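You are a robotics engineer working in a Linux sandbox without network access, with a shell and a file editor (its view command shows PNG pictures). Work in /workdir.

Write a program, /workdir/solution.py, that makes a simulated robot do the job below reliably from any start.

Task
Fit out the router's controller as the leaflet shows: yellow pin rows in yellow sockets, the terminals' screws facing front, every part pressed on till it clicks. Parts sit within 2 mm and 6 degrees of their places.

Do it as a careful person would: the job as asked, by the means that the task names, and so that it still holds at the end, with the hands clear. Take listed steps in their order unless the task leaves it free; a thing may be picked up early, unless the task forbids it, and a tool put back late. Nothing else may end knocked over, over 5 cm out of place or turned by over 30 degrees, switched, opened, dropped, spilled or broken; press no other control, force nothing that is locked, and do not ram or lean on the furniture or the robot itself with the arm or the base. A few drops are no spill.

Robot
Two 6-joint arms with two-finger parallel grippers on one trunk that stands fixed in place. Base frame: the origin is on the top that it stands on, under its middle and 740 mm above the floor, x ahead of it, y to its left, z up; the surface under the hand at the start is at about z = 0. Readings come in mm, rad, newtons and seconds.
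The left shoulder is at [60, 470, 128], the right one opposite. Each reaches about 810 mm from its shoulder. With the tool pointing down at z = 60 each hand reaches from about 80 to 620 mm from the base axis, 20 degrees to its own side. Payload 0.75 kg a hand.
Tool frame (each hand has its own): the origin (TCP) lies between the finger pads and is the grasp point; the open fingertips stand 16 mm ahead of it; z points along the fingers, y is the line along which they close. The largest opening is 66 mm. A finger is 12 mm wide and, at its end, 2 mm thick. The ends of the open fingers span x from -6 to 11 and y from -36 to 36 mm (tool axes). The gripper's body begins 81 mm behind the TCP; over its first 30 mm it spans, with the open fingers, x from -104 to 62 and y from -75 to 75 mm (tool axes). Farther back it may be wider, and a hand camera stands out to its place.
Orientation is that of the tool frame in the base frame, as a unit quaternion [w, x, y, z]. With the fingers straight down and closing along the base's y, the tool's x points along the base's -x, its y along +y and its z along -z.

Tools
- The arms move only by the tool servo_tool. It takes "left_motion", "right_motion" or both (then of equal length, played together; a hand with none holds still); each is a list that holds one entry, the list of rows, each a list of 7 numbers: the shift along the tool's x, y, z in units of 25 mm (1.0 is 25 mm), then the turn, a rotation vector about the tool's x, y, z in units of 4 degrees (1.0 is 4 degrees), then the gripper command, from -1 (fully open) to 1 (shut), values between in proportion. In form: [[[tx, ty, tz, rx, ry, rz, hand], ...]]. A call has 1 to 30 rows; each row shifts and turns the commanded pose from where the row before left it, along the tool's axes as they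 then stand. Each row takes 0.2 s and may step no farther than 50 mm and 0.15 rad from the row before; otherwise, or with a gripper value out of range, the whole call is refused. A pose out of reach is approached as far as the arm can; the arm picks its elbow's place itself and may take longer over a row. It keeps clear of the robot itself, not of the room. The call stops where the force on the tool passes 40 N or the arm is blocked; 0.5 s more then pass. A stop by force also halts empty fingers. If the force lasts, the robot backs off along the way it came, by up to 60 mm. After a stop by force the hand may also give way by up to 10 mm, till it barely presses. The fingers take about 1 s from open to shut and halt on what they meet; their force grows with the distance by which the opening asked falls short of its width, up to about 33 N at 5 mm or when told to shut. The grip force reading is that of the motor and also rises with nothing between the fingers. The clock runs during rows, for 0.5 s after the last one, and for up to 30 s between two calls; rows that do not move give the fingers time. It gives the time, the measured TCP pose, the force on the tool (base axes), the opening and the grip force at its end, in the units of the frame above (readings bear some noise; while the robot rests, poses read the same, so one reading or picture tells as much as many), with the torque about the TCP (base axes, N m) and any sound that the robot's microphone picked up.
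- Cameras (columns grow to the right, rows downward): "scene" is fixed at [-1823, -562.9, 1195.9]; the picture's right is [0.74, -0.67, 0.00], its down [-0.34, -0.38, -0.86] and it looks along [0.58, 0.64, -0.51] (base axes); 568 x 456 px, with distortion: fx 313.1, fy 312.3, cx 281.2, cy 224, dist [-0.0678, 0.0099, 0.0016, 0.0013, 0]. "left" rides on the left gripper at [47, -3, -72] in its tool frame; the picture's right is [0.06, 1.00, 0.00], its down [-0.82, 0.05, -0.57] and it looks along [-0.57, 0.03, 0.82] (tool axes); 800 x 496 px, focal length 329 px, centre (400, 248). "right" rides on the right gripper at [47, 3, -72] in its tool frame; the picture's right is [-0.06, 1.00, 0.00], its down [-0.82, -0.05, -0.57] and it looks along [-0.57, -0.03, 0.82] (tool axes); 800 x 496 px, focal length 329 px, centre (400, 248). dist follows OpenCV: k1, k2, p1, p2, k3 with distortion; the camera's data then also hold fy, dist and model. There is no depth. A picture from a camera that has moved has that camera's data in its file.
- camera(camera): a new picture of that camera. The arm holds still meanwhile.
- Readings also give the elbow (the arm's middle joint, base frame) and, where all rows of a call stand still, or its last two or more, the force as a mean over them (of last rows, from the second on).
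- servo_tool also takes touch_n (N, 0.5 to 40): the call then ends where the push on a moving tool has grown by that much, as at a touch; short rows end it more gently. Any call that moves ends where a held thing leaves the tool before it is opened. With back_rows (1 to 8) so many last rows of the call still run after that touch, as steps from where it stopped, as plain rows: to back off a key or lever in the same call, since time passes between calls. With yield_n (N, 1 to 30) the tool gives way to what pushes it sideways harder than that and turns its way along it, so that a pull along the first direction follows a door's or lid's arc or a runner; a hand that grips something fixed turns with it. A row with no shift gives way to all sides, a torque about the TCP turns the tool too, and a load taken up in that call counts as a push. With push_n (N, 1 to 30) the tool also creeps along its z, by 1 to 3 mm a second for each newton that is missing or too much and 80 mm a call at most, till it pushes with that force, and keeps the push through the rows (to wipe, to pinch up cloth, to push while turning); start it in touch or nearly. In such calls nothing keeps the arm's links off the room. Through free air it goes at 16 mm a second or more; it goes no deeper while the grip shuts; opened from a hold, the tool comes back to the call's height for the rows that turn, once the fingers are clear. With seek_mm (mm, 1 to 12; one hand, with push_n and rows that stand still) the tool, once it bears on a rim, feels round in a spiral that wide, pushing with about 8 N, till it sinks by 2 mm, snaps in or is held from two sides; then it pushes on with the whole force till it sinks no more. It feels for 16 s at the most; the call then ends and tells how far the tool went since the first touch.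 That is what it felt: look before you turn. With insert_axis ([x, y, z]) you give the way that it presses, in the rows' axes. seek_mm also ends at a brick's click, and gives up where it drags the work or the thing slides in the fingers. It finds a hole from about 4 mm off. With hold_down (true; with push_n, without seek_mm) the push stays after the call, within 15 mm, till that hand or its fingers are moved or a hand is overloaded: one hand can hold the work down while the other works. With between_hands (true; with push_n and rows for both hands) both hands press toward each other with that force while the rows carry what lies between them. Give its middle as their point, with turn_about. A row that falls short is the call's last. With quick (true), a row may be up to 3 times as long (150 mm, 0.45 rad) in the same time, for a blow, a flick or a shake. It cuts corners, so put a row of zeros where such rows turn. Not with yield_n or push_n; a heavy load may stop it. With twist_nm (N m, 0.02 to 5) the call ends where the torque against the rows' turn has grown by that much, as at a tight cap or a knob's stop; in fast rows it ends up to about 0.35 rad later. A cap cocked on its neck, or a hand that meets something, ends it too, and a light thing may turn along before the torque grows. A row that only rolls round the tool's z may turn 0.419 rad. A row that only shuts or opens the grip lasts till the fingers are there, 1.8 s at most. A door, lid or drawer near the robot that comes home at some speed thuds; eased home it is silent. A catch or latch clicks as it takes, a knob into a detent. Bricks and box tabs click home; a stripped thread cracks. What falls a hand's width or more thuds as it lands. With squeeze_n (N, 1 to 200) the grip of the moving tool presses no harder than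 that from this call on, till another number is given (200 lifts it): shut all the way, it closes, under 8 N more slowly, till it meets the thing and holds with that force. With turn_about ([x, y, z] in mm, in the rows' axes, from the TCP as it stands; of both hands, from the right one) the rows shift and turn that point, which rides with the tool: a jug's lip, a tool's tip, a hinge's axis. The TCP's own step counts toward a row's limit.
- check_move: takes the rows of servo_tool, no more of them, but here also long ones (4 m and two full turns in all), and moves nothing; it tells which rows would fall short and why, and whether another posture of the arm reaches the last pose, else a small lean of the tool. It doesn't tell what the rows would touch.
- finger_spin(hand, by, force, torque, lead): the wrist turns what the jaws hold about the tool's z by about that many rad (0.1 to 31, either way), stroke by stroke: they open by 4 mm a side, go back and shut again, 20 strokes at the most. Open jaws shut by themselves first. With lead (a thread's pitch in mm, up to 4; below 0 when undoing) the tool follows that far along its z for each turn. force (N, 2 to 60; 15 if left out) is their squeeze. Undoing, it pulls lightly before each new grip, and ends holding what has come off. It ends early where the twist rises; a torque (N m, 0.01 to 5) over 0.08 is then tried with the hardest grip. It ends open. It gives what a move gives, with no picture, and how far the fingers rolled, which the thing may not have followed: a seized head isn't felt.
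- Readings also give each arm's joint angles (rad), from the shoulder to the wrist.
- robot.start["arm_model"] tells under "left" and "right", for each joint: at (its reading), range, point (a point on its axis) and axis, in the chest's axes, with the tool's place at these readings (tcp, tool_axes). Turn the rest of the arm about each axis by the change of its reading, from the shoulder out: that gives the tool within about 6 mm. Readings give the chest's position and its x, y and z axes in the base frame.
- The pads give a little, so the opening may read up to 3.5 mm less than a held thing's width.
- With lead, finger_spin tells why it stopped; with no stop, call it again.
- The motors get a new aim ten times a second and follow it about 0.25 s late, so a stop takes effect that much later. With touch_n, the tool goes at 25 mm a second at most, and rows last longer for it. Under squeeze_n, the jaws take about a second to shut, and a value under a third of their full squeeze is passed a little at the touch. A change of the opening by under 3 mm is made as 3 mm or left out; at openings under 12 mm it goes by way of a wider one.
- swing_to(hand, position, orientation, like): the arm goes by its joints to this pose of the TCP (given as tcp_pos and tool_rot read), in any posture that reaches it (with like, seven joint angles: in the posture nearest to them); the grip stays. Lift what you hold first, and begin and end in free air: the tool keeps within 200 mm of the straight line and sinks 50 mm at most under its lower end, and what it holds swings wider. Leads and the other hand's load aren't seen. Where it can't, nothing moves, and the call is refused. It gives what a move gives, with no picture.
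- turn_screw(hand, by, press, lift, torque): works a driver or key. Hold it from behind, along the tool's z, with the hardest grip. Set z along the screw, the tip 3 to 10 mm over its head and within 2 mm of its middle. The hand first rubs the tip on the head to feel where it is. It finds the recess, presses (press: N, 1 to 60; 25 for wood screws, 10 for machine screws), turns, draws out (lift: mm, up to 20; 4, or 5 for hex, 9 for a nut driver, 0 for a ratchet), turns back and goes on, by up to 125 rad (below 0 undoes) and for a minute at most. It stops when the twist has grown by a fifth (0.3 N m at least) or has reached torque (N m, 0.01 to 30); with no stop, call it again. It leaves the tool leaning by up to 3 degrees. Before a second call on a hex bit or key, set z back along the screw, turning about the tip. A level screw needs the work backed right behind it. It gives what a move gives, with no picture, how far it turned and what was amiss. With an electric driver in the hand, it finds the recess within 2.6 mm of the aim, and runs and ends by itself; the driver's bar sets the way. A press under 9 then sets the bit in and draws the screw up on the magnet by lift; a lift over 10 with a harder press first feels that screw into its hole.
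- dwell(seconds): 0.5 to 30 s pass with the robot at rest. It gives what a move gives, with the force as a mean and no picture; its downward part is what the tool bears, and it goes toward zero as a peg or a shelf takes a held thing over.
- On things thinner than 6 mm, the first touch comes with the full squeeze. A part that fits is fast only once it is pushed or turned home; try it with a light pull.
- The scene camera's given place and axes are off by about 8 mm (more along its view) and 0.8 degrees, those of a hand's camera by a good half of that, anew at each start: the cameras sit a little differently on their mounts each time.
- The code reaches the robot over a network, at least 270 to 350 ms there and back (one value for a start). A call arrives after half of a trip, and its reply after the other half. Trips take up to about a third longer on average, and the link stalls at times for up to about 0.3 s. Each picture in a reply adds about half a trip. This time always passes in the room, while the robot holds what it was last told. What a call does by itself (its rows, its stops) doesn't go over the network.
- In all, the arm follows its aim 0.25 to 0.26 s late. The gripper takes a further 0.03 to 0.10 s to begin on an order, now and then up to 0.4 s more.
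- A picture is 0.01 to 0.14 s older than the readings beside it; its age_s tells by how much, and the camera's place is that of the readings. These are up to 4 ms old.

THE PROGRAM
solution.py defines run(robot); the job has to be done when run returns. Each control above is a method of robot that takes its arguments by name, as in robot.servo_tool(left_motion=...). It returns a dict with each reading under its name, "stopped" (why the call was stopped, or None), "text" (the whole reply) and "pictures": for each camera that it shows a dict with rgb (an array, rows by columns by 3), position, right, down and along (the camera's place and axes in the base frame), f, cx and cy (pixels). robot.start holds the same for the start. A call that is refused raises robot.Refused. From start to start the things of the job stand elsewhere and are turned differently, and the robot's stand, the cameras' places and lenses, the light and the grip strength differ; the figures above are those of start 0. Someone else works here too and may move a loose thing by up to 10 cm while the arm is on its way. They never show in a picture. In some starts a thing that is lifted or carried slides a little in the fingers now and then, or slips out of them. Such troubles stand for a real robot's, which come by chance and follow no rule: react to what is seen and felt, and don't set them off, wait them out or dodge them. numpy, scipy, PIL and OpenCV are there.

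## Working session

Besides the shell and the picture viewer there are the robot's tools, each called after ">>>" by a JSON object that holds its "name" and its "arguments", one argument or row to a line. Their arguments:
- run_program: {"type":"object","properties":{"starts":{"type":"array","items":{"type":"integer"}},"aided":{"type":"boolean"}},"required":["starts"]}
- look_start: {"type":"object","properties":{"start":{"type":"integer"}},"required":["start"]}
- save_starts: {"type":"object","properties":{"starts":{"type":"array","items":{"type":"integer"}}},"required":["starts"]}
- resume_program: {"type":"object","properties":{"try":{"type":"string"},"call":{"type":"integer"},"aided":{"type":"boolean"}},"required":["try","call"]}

Start 0 reads:
time: 0.0
left_tcp_pos: [344.7, 487.6, 270.9]
left_tool_rot: [-0.003, 0.0, 1.0, -0.001]
left_force: [0.7, 0.3, 0.0]
left_moment: [0.01, -0.01, -0.02]
left_opening: 66.0
left_grip_force: 0.1
left_joint angles: [-0.063, -0.23, 0.0, 1.677, 0.002, 1.703, -0.063]
left_elbow: [49.1, 469.0, 434.1]
right_tcp_pos: [396.1, -469.7, 204.9]
right_tool_rot: [-0.004, 0.002, 1.0, 0.001]
right_force: [0.4, -0.1, -0.5]
right_moment: [0.02, 0.0, -0.01]
right_opening: 66.0
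right_grip_force: 0.1
right_joint angles: [0.0, -0.068, 0.0, 1.728, 0.002, 1.491, 0.002]
right_elbow: [98.9, -470.0, 431.0]
chest position: [-0.0, -0.0, 128.0]
chest axes: [[1.0, 0.0, 0.0], [0.0, 1.0, 0.0], [0.0, 0.0, 1.0]]
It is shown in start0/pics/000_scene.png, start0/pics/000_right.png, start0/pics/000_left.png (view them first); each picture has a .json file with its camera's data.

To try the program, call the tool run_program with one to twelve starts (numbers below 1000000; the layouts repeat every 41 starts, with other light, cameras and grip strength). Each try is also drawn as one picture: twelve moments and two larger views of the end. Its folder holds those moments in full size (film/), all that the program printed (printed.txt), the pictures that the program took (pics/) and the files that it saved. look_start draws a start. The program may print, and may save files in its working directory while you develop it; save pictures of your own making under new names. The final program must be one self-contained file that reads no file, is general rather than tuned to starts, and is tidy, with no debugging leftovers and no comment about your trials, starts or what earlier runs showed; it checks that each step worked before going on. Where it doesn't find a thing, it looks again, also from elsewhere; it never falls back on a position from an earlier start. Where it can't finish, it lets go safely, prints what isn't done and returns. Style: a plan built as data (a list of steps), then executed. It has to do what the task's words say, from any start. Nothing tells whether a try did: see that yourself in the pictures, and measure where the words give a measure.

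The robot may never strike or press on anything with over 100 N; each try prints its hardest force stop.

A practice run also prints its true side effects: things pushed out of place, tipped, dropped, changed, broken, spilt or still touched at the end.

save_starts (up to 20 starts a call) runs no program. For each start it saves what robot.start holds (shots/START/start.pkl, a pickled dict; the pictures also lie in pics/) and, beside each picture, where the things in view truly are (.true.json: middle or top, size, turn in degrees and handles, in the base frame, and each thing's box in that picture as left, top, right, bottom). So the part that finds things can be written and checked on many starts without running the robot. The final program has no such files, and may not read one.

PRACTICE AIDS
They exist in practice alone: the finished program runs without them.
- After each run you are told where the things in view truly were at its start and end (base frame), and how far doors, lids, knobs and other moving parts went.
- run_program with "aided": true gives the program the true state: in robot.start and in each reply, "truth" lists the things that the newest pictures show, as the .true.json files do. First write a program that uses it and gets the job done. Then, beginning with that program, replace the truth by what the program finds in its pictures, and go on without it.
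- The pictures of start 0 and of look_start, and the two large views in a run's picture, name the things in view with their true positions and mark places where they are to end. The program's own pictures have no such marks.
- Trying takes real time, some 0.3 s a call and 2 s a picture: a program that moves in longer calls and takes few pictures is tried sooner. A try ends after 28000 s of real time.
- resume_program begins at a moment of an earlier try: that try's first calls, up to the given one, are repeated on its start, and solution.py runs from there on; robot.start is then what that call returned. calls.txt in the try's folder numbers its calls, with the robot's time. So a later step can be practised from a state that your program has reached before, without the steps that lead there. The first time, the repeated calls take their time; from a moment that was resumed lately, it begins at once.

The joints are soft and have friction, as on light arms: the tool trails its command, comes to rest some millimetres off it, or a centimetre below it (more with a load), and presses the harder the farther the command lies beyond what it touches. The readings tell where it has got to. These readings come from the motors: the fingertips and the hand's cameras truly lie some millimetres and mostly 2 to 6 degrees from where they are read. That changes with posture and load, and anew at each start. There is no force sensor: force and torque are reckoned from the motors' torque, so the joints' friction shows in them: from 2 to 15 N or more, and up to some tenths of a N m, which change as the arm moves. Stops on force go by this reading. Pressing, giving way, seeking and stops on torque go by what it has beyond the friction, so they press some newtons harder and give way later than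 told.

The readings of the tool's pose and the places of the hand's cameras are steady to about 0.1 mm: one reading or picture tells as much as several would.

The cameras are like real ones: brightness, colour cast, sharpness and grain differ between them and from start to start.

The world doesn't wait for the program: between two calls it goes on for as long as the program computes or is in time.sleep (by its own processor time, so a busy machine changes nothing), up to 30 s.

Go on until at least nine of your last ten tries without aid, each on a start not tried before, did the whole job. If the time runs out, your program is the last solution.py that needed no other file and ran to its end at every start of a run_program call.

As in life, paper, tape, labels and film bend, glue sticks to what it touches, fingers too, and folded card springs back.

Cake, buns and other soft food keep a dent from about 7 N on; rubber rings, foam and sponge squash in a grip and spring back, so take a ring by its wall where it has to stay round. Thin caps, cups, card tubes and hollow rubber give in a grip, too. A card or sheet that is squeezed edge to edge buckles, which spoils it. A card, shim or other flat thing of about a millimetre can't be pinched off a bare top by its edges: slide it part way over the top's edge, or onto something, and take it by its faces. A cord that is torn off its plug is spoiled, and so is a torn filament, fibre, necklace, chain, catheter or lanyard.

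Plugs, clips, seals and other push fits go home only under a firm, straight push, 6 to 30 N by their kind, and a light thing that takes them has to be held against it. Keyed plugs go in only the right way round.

```bash
cd /workdir; ls -laR . | head -50; cat start0/pics/*.json; nproc; free -g; python3 -V; pip list 2>/dev/null
```

```text
.:
total 16
drwxr-xr-x  4 agent agent 4096 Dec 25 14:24 .
drwxr-xr-x 22 root  root  4096 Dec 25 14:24 ..
drwxr-xr-x  2 agent agent 4096 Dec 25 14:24 pics
drwxr-xr-x  3 agent agent 4096 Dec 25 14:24 start0

./pics:
total 8
drwxr-xr-x 2 agent agent 4096 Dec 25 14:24 .
drwxr-xr-x 4 agent agent 4096 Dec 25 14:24 ..

./start0:
total 12
drwxr-xr-x 3 agent agent 4096 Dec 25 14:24 .
drwxr-xr-x 4 agent agent 4096 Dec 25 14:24 ..
drwxr-xr-x 2 agent agent 4096 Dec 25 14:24 pics

./start0/pics:
total 1112
drwxr-xr-x 2 agent agent   4096 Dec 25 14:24 .
drwxr-xr-x 3 agent agent   4096 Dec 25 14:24 ..
-rw-r--r-- 1 agent agent    192 Jan  1  1970 000_left.json
-rw-r--r-- 1 agent agent 396204 Jan  1  1970 000_left.png
-rw-r--r-- 1 agent agent    195 Jan  1  1970 000_right.json
-rw-r--r-- 1 agent agent 368423 Jan  1  1970 000_right.png
-rw-r--r-- 1 agent agent    274 Jan  1  1970 000_scene.json
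-rw-r--r-- 1 agent agent 351275 Jan  1  1970 000_scene.png
{"position": [297.9, 485.1, 342.8], "right": [-0.06, 0.9982, -0.0013], "down": [0.8209, 0.0501, 0.5688], "along": [0.5678, 0.033, -0.8225], "f": 329.2, "cx": 400.0, "cy": 248.0, "age_s": 0.02}{"position": [349.3, -466.6, 277.1], "right": [0.063, 0.998, 0.0015], "down": [0.8208, -0.0527, 0.5687], "along": [0.5676, -0.0346, -0.8225], "f": 329.2, "cx": 400.0, "cy": 248.0, "age_s": 0.041}{"position": [-1823.0, -562.9, 1195.9], "right": [0.7424, -0.67, 0.0], "down": [-0.339, -0.3756, -0.8626], "along": [0.5779, 0.6404, -0.5059], "f": 313.1, "cx": 281.2, "cy": 224.0, "fy": 312.3, "dist": [-0.0678, 0.0099, 0.0016, 0.0013, 0], "model": "radial", "age_s": 0.025}2
               total        used        free      shared  buff/cache   available
Mem:               3           0           3           0           0           3
Swap:              0           0           0
Python 3.13.15
```

View /workdir/start0/pics/000_scene.png

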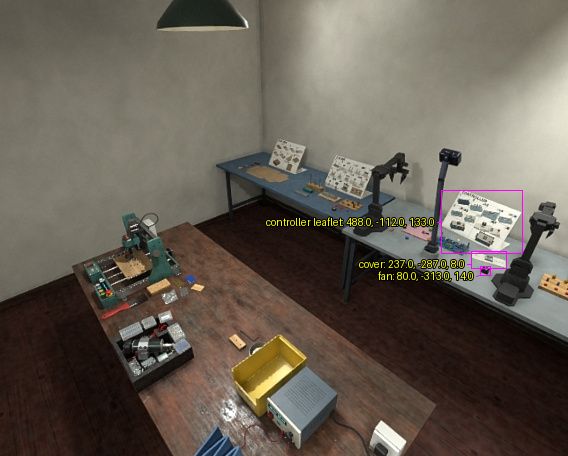

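View /workdir/start0/pics/000_right.png

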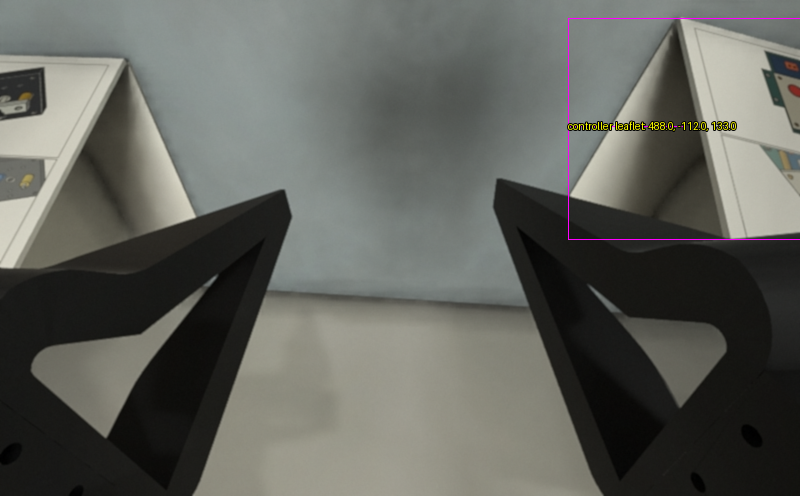

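View /workdir/start0/pics/000_left.png

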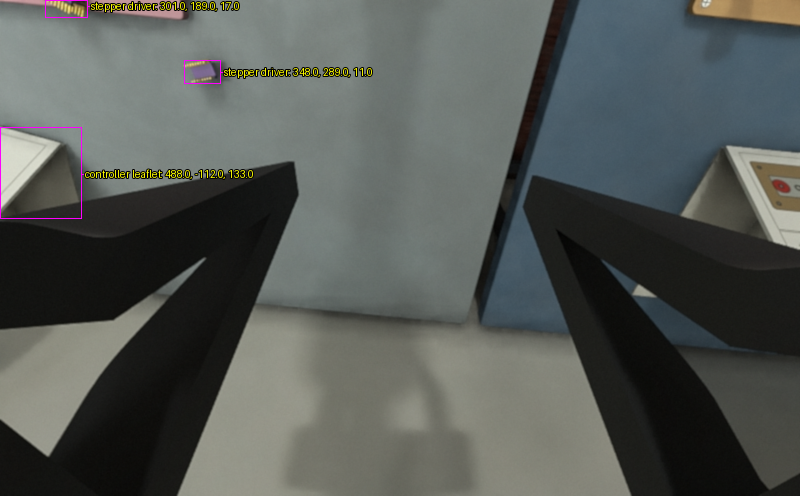

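>>> {"name": "save_starts", "arguments": {
  "starts": [0,1,2,3,4,5,6,7,8,9,10,11,12,13,14,15,16,17,18,19]
}}

```text
shots/0: start.pkl, pics/000_scene.true.json, pics/000_right.true.json, pics/000_left.true.json
shots/1: start.pkl, pics/000_scene.true.json, pics/000_right.true.json, pics/000_left.true.json
shots/2: start.pkl, pics/000_scene.true.json, pics/000_right.true.json, pics/000_left.true.json
shots/3: start.pkl, pics/000_scene.true.json, pics/000_right.true.json, pics/000_left.true.json
shots/4: start.pkl, pics/000_scene.true.json, pics/000_right.true.json, pics/000_left.true.json
shots/5: start.pkl, pics/000_scene.true.json, pics/000_right.true.json, pics/000_left.true.json
shots/6: start.pkl, pics/000_scene.true.json, pics/000_right.true.json, pics/000_left.true.json
shots/7: start.pkl, pics/000_scene.true.json, pics/000_right.true.json, pics/000_left.true.json
shots/8: start.pkl, pics/000_scene.true.json, pics/000_right.true.json, pics/000_left.true.json
shots/9: start.pkl, pics/000_scene.true.json, pics/000_right.true.json, pics/000_left.true.json
shots/10: start.pkl, pics/000_scene.true.json, pics/000_right.true.json, pics/000_left.true.json
shots/11: start.pkl, pics/000_scene.true.json, pics/000_right.true.json, pics/000_left.true.json
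shots/12: start.pkl, pics/000_scene.true.json, pics/000_right.true.json, pics/000_left.true.json
shots/13: start.pkl, pics/000_scene.true.json, pics/000_right.true.json, pics/000_left.true.json
shots/14: start.pkl, pics/000_scene.true.json, pics/000_right.true.json, pics/000_left.true.json
shots/15: start.pkl, pics/000_scene.true.json, pics/000_right.true.json, pics/000_left.true.json
shots/16: start.pkl, pics/000_scene.true.json, pics/000_right.true.json, pics/000_left.true.json
shots/17: start.pkl, pics/000_scene.true.json, pics/000_right.true.json, pics/000_left.true.json
shots/18: start.pkl, pics/000_scene.true.json, pics/000_right.true.json, pics/000_left.true.json
shots/19: start.pkl, pics/000_scene.true.json, pics/000_right.true.json, pics/000_left.true.json
```

>>> {"name": "look_start", "arguments": {
  "start": 1
}}

```text
time: 0.0
left_tcp_pos: [360.4, 213.0, 234.5]
left_tool_rot: [-0.005, 0.001, 1.0, 0.004]
left_force: [0.2, 0.3, -0.7]
left_moment: [-0.06, -0.01, -0.01]
left_opening: 65.9
left_grip_force: 0.0
left_joint angles: [0.709, 0.131, 0.0, 1.384, 0.0, 1.641, 0.707]
left_elbow: [135.1, 405.8, 417.9]
right_tcp_pos: [340.9, -96.6, 233.7]
right_tool_rot: [-0.004, 0.0, 1.0, -0.006]
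right_force: [0.1, 0.4, 0.1]
right_moment: [0.02, -0.02, 0.01]
right_opening: 65.9
right_grip_force: 0.1
right_joint angles: [0.925, 0.414, 0.0, 0.974, 0.002, 1.77, 0.923]
right_elbow: [165.1, -330.1, 379.2]
chest position: [-0.0, -0.0, 128.0]
chest axes: [[1.0, -0.0002, 0.0], [0.0002, 1.0, 0.0], [0.0, 0.0, 1.0]]
pictures: runs/002_start1/pics/000_scene.png, runs/002_start1/pics/000_right.png, runs/002_start1/pics/000_left.png
```

```bash
cd /workdir; cat shots/0/pics/*.true.json; echo; python3 -c "
import pickle
s=pickle.load(open('shots/0/start.pkl','rb'))
for k,v in s.items():
    if k=='pictures':
        for c,p in v.items(): print(c,{a:(b.shape if hasattr(b,'shape') else b) for a,b in p.items()})
    else: print(k,repr(v))
"; python3 -c "import cv2,scipy,numpy,PIL;print(cv2.__version__,scipy.__version__,numpy.__version__)"; python3 -c "import matplotlib"; python3 -c "import torch"; which gcc cc g++
```

```text
{"time_s": 0.0, "things": [{"name": "stepper driver", "centre": [301.0, 189.0, 17.0], "size": [15.0, 20.0, 22.0], "yaw": 155.0, "tilt": 100, "foot_top_z": [8.0, 27.0], "box": [45, 0, 87, 17]}, {"name": "stepper driver", "centre": [348.0, 289.0, 11.0], "size": [15.0, 20.0, 22.0], "yaw": 14.0, "tilt": 180, "foot_top_z": [0.0, 22.0], "box": [184, 60, 220, 83]}, {"name": "cover", "centre": [237.0, -287.0, 8.0], "size": [196.0, 88.0, 15.0], "yaw": 105.0, "tilt": 0, "foot_top_z": [0.0, 15.0]}, {"name": "fan", "centre": [80.0, -313.0, 14.0], "size": [40.0, 40.0, 28.0], "yaw": 92.0, "tilt": 0, "foot_top_z": [0.0, 28.0]}, {"name": "controller leaflet", "centre": [488.0, -112.0, 133.0], "size": [420.0, 193.0, 265.0], "yaw": -101.0, "tilt": 0, "foot_top_z": [0.0, 265.0], "box": [0, 127, 81, 218]}]}{"time_s": 0.0, "things": [{"name": "stepper driver", "centre": [301.0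, 189.0, 17.0], "size": [15.0, 20.0, 22.0], "yaw": 155.0, "tilt": 100, "foot_top_z": [8.0, 27.0]}, {"name": "stepper driver", "centre": [348.0, 289.0, 11.0], "size": [15.0, 20.0, 22.0], "yaw": 14.0, "tilt": 180, "foot_top_z": [0.0, 22.0]}, {"name": "cover", "centre": [237.0, -287.0, 8.0], "size": [196.0, 88.0, 15.0], "yaw": 105.0, "tilt": 0, "foot_top_z": [0.0, 15.0]}, {"name": "fan", "centre": [80.0, -313.0, 14.0], "size": [40.0, 40.0, 28.0], "yaw": 92.0, "tilt": 0, "foot_top_z": [0.0, 28.0]}, {"name": "controller leaflet", "centre": [488.0, -112.0, 133.0], "size": [420.0, 193.0, 265.0], "yaw": -101.0, "tilt": 0, "foot_top_z": [0.0, 265.0], "box": [568, 18, 800, 239]}]}{"time_s": 0.0, "things": [{"name": "stepper driver", "centre": [301.0, 189.0, 17.0], "size": [15.0, 20.0, 22.0], "yaw": 155.0, "tilt": 100, "foot_top_z": [8.0, 27.0]}, {"name": "stepper driver", "centre": [348.0, 289.0, 11.0], "size": [15.0, 20.0, 22.0], "yaw": 14.0, "tilt": 180, "foot_top_z": [0.0, 22.0]}, {"name": "cover", "centre": [237.0, -287.0, 8.0], "size": [196.0, 88.0, 15.0], "yaw": 105.0, "tilt": 0, "foot_top_z": [0.0, 15.0], "box": [471, 251, 506, 268]}, {"name": "fan", "centre": [80.0, -313.0, 14.0], "size": [40.0, 40.0, 28.0], "yaw": 92.0, "tilt": 0, "foot_top_z": [0.0, 28.0], "box": [480, 266, 490, 275]}, {"name": "controller leaflet", "centre": [488.0, -112.0, 133.0], "size": [420.0, 193.0, 265.0], "yaw": -101.0, "tilt": 0, "foot_top_z": [0.0, 265.0], "box": [441, 190, 522, 253]}]}
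stopped None
text 'time: 0.0\nleft_tcp_pos: [344.7, 487.6, 270.9]\nleft_tool_rot: [-0.003, 0.0, 1.0, -0.001]\nleft_force: [0.7, 0.3, 0.0]\nleft_moment: [0.01, -0.01, -0.02]\nleft_opening: 66.0\nleft_grip_force: 0.1\nleft_joint angles: [-0.063, -0.23, 0.0, 1.677, 0.002, 1.703, -0.063]\nleft_elbow: [49.1, 469.0, 434.1]\nright_tcp_pos: [396.1, -469.7, 204.9]\nright_tool_rot: [-0.004, 0.002, 1.0, 0.001]\nright_force: [0.4, -0.1, -0.5]\nright_moment: [0.02, 0.0, -0.01]\nright_opening: 66.0\nright_grip_force: 0.1\nright_joint angles: [0.0, -0.068, 0.0, 1.728, 0.002, 1.491, 0.002]\nright_elbow: [98.9, -470.0, 431.0]\nchest position: [-0.0, -0.0, 128.0]\nchest axes: [[1.0, 0.0, 0.0], [0.0, 1.0, 0.0], [0.0, 0.0, 1.0]]'
time 0.0
left_tcp_pos [344.7, 487.6, 270.9]
left_tool_rot [-0.003, 0.0, 1.0, -0.001]
left_force [0.7, 0.3, 0.0]
left_moment [0.01, -0.01, -0.02]
left_opening 66.0
left_grip_force 0.1
left_joint angles [-0.063, -0.23, 0.0, 1.677, 0.002, 1.703, -0.063]
left_elbow [49.1, 469.0, 434.1]
right_tcp_pos [396.1, -469.7, 204.9]
right_tool_rot [-0.004, 0.002, 1.0, 0.001]
right_force [0.4, -0.1, -0.5]
right_moment [0.02, 0.0, -0.01]
right_opening 66.0
right_grip_force 0.1
right_joint angles [0.0, -0.068, 0.0, 1.728, 0.002, 1.491, 0.002]
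right_elbow [98.9, -470.0, 431.0]
chest position [-0.0, -0.0, 128.0]
chest axes [[1.0, 0.0, 0.0], [0.0, 1.0, 0.0], [0.0, 0.0, 1.0]]
scene {'position': (3,), 'right': (3,), 'down': (3,), 'along': (3,), 'f': 313.1, 'cx': 281.2, 'cy': 224.0, 'fy': 312.3, 'dist': (5,), 'model': 'radial', 'age_s': 0.025, 'rgb': (456, 568, 3)}
right {'position': (3,), 'right': (3,), 'down': (3,), 'along': (3,), 'f': 329.2, 'cx': 400.0, 'cy': 248.0, 'age_s': 0.041, 'rgb': (496, 800, 3)}
left {'position': (3,), 'right': (3,), 'down': (3,), 'along': (3,), 'f': 329.2, 'cx': 400.0, 'cy': 248.0, 'age_s': 0.02, 'rgb': (496, 800, 3)}
arm_model {'left': {'at': [-0.06231, -0.23108, 0.0, 1.67796, 0.00122, 1.70327, -0.06266], 'range': [[-3.05433, 3.05433], [-1.81514, 1.22173], [0.0, 0.0], [0.03491, 3.10669], [-3.05433, 3.05433], [-1.8326, 2.19911], [-3.05433, 3.05433]], 'point': [[60.0, 470.0, -48.0], [60.0, 470.0, 0.0], [60.0, 470.0, 0.0], [49.3, 469.3, 305.7], [247.4, 481.7, 330.4], [346.4, 487.9, 342.8], [345.5, 487.7, 238.0]], 'axis': [[0.0, 0.0, -1.0], [-0.0622, 0.9981, 0.0], [0.0, 0.0, 0.0], [-0.0622, 0.9981, 0.0], [-0.9904, -0.0617, -0.1236], [-0.0621, 0.9981, -0.0012], [0.0084, 0.0018, 1.0]], 'slides': [False, False, False, False, False, False, False], 'tcp': [344.8, 487.5, 143.0], 'tool_axes': [[-1.0, -0.0003, 0.0076], [-0.0003, 1.0, -0.0018], [-0.0076, -0.0018, -1.0]]}, 'right': {'at': [0.00017, -0.06877, 0.0, 1.7284, 0.00157, 1.49034, 0.00227], 'range': [[-3.05433, 3.05433], [-1.81514, 1.22173], [0.0, 0.0], [0.03491, 3.10669], [-3.05433, 3.05433], [-1.8326, 2.19911], [-3.05433, 3.05433]], 'point': [[60.0, -470.0, -48.0], [60.0, -470.0, 0.0], [60.0, -470.0, 0.0], [98.8, -470.0, 303.4], [298.0, -470.0, 285.7], [397.6, -470.0, 276.8], [396.7, -469.8, 172.0]], 'axis': [[0.0, 0.0, 1.0], [-0.0001, 1.0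, 0.0], [0.0, 0.0, 0.0], [-0.0001, 1.0, 0.0], [0.9961, 0.0001, -0.0888], [0.0, 1.0, 0.0016], [-0.0085, 0.0016, -1.0]], 'slides': [False, False, False, False, False, False, False], 'tcp': [396.0, -469.6, 77.0], 'tool_axes': [[-1.0, 0.0031, 0.0077], [0.0031, 1.0, 0.0016], [-0.0077, 0.0016, -1.0]]}}
4.12.0 1.16.1 2.3.5Traceback (most recent call last):
  File "<string>", line 1, in <module>
    import matplotlib
ModuleNotFoundError: No module named 'matplotlib'
Traceback (most recent call last):
  File "<string>", line 1, in <module>
    import torch
ModuleNotFoundError: No module named 'torch'
which: no gcc in (/usr/local/sbin:/usr/local/bin:/usr/sbin:/usr/bin:/sbin:/bin)
which: no cc in (/usr/local/sbin:/usr/local/bin:/usr/sbin:/usr/bin:/sbin:/bin)
which: no g++ in (/usr/local/sbin:/usr/local/bin:/usr/sbin:/usr/bin:/sbin:/bin)
```

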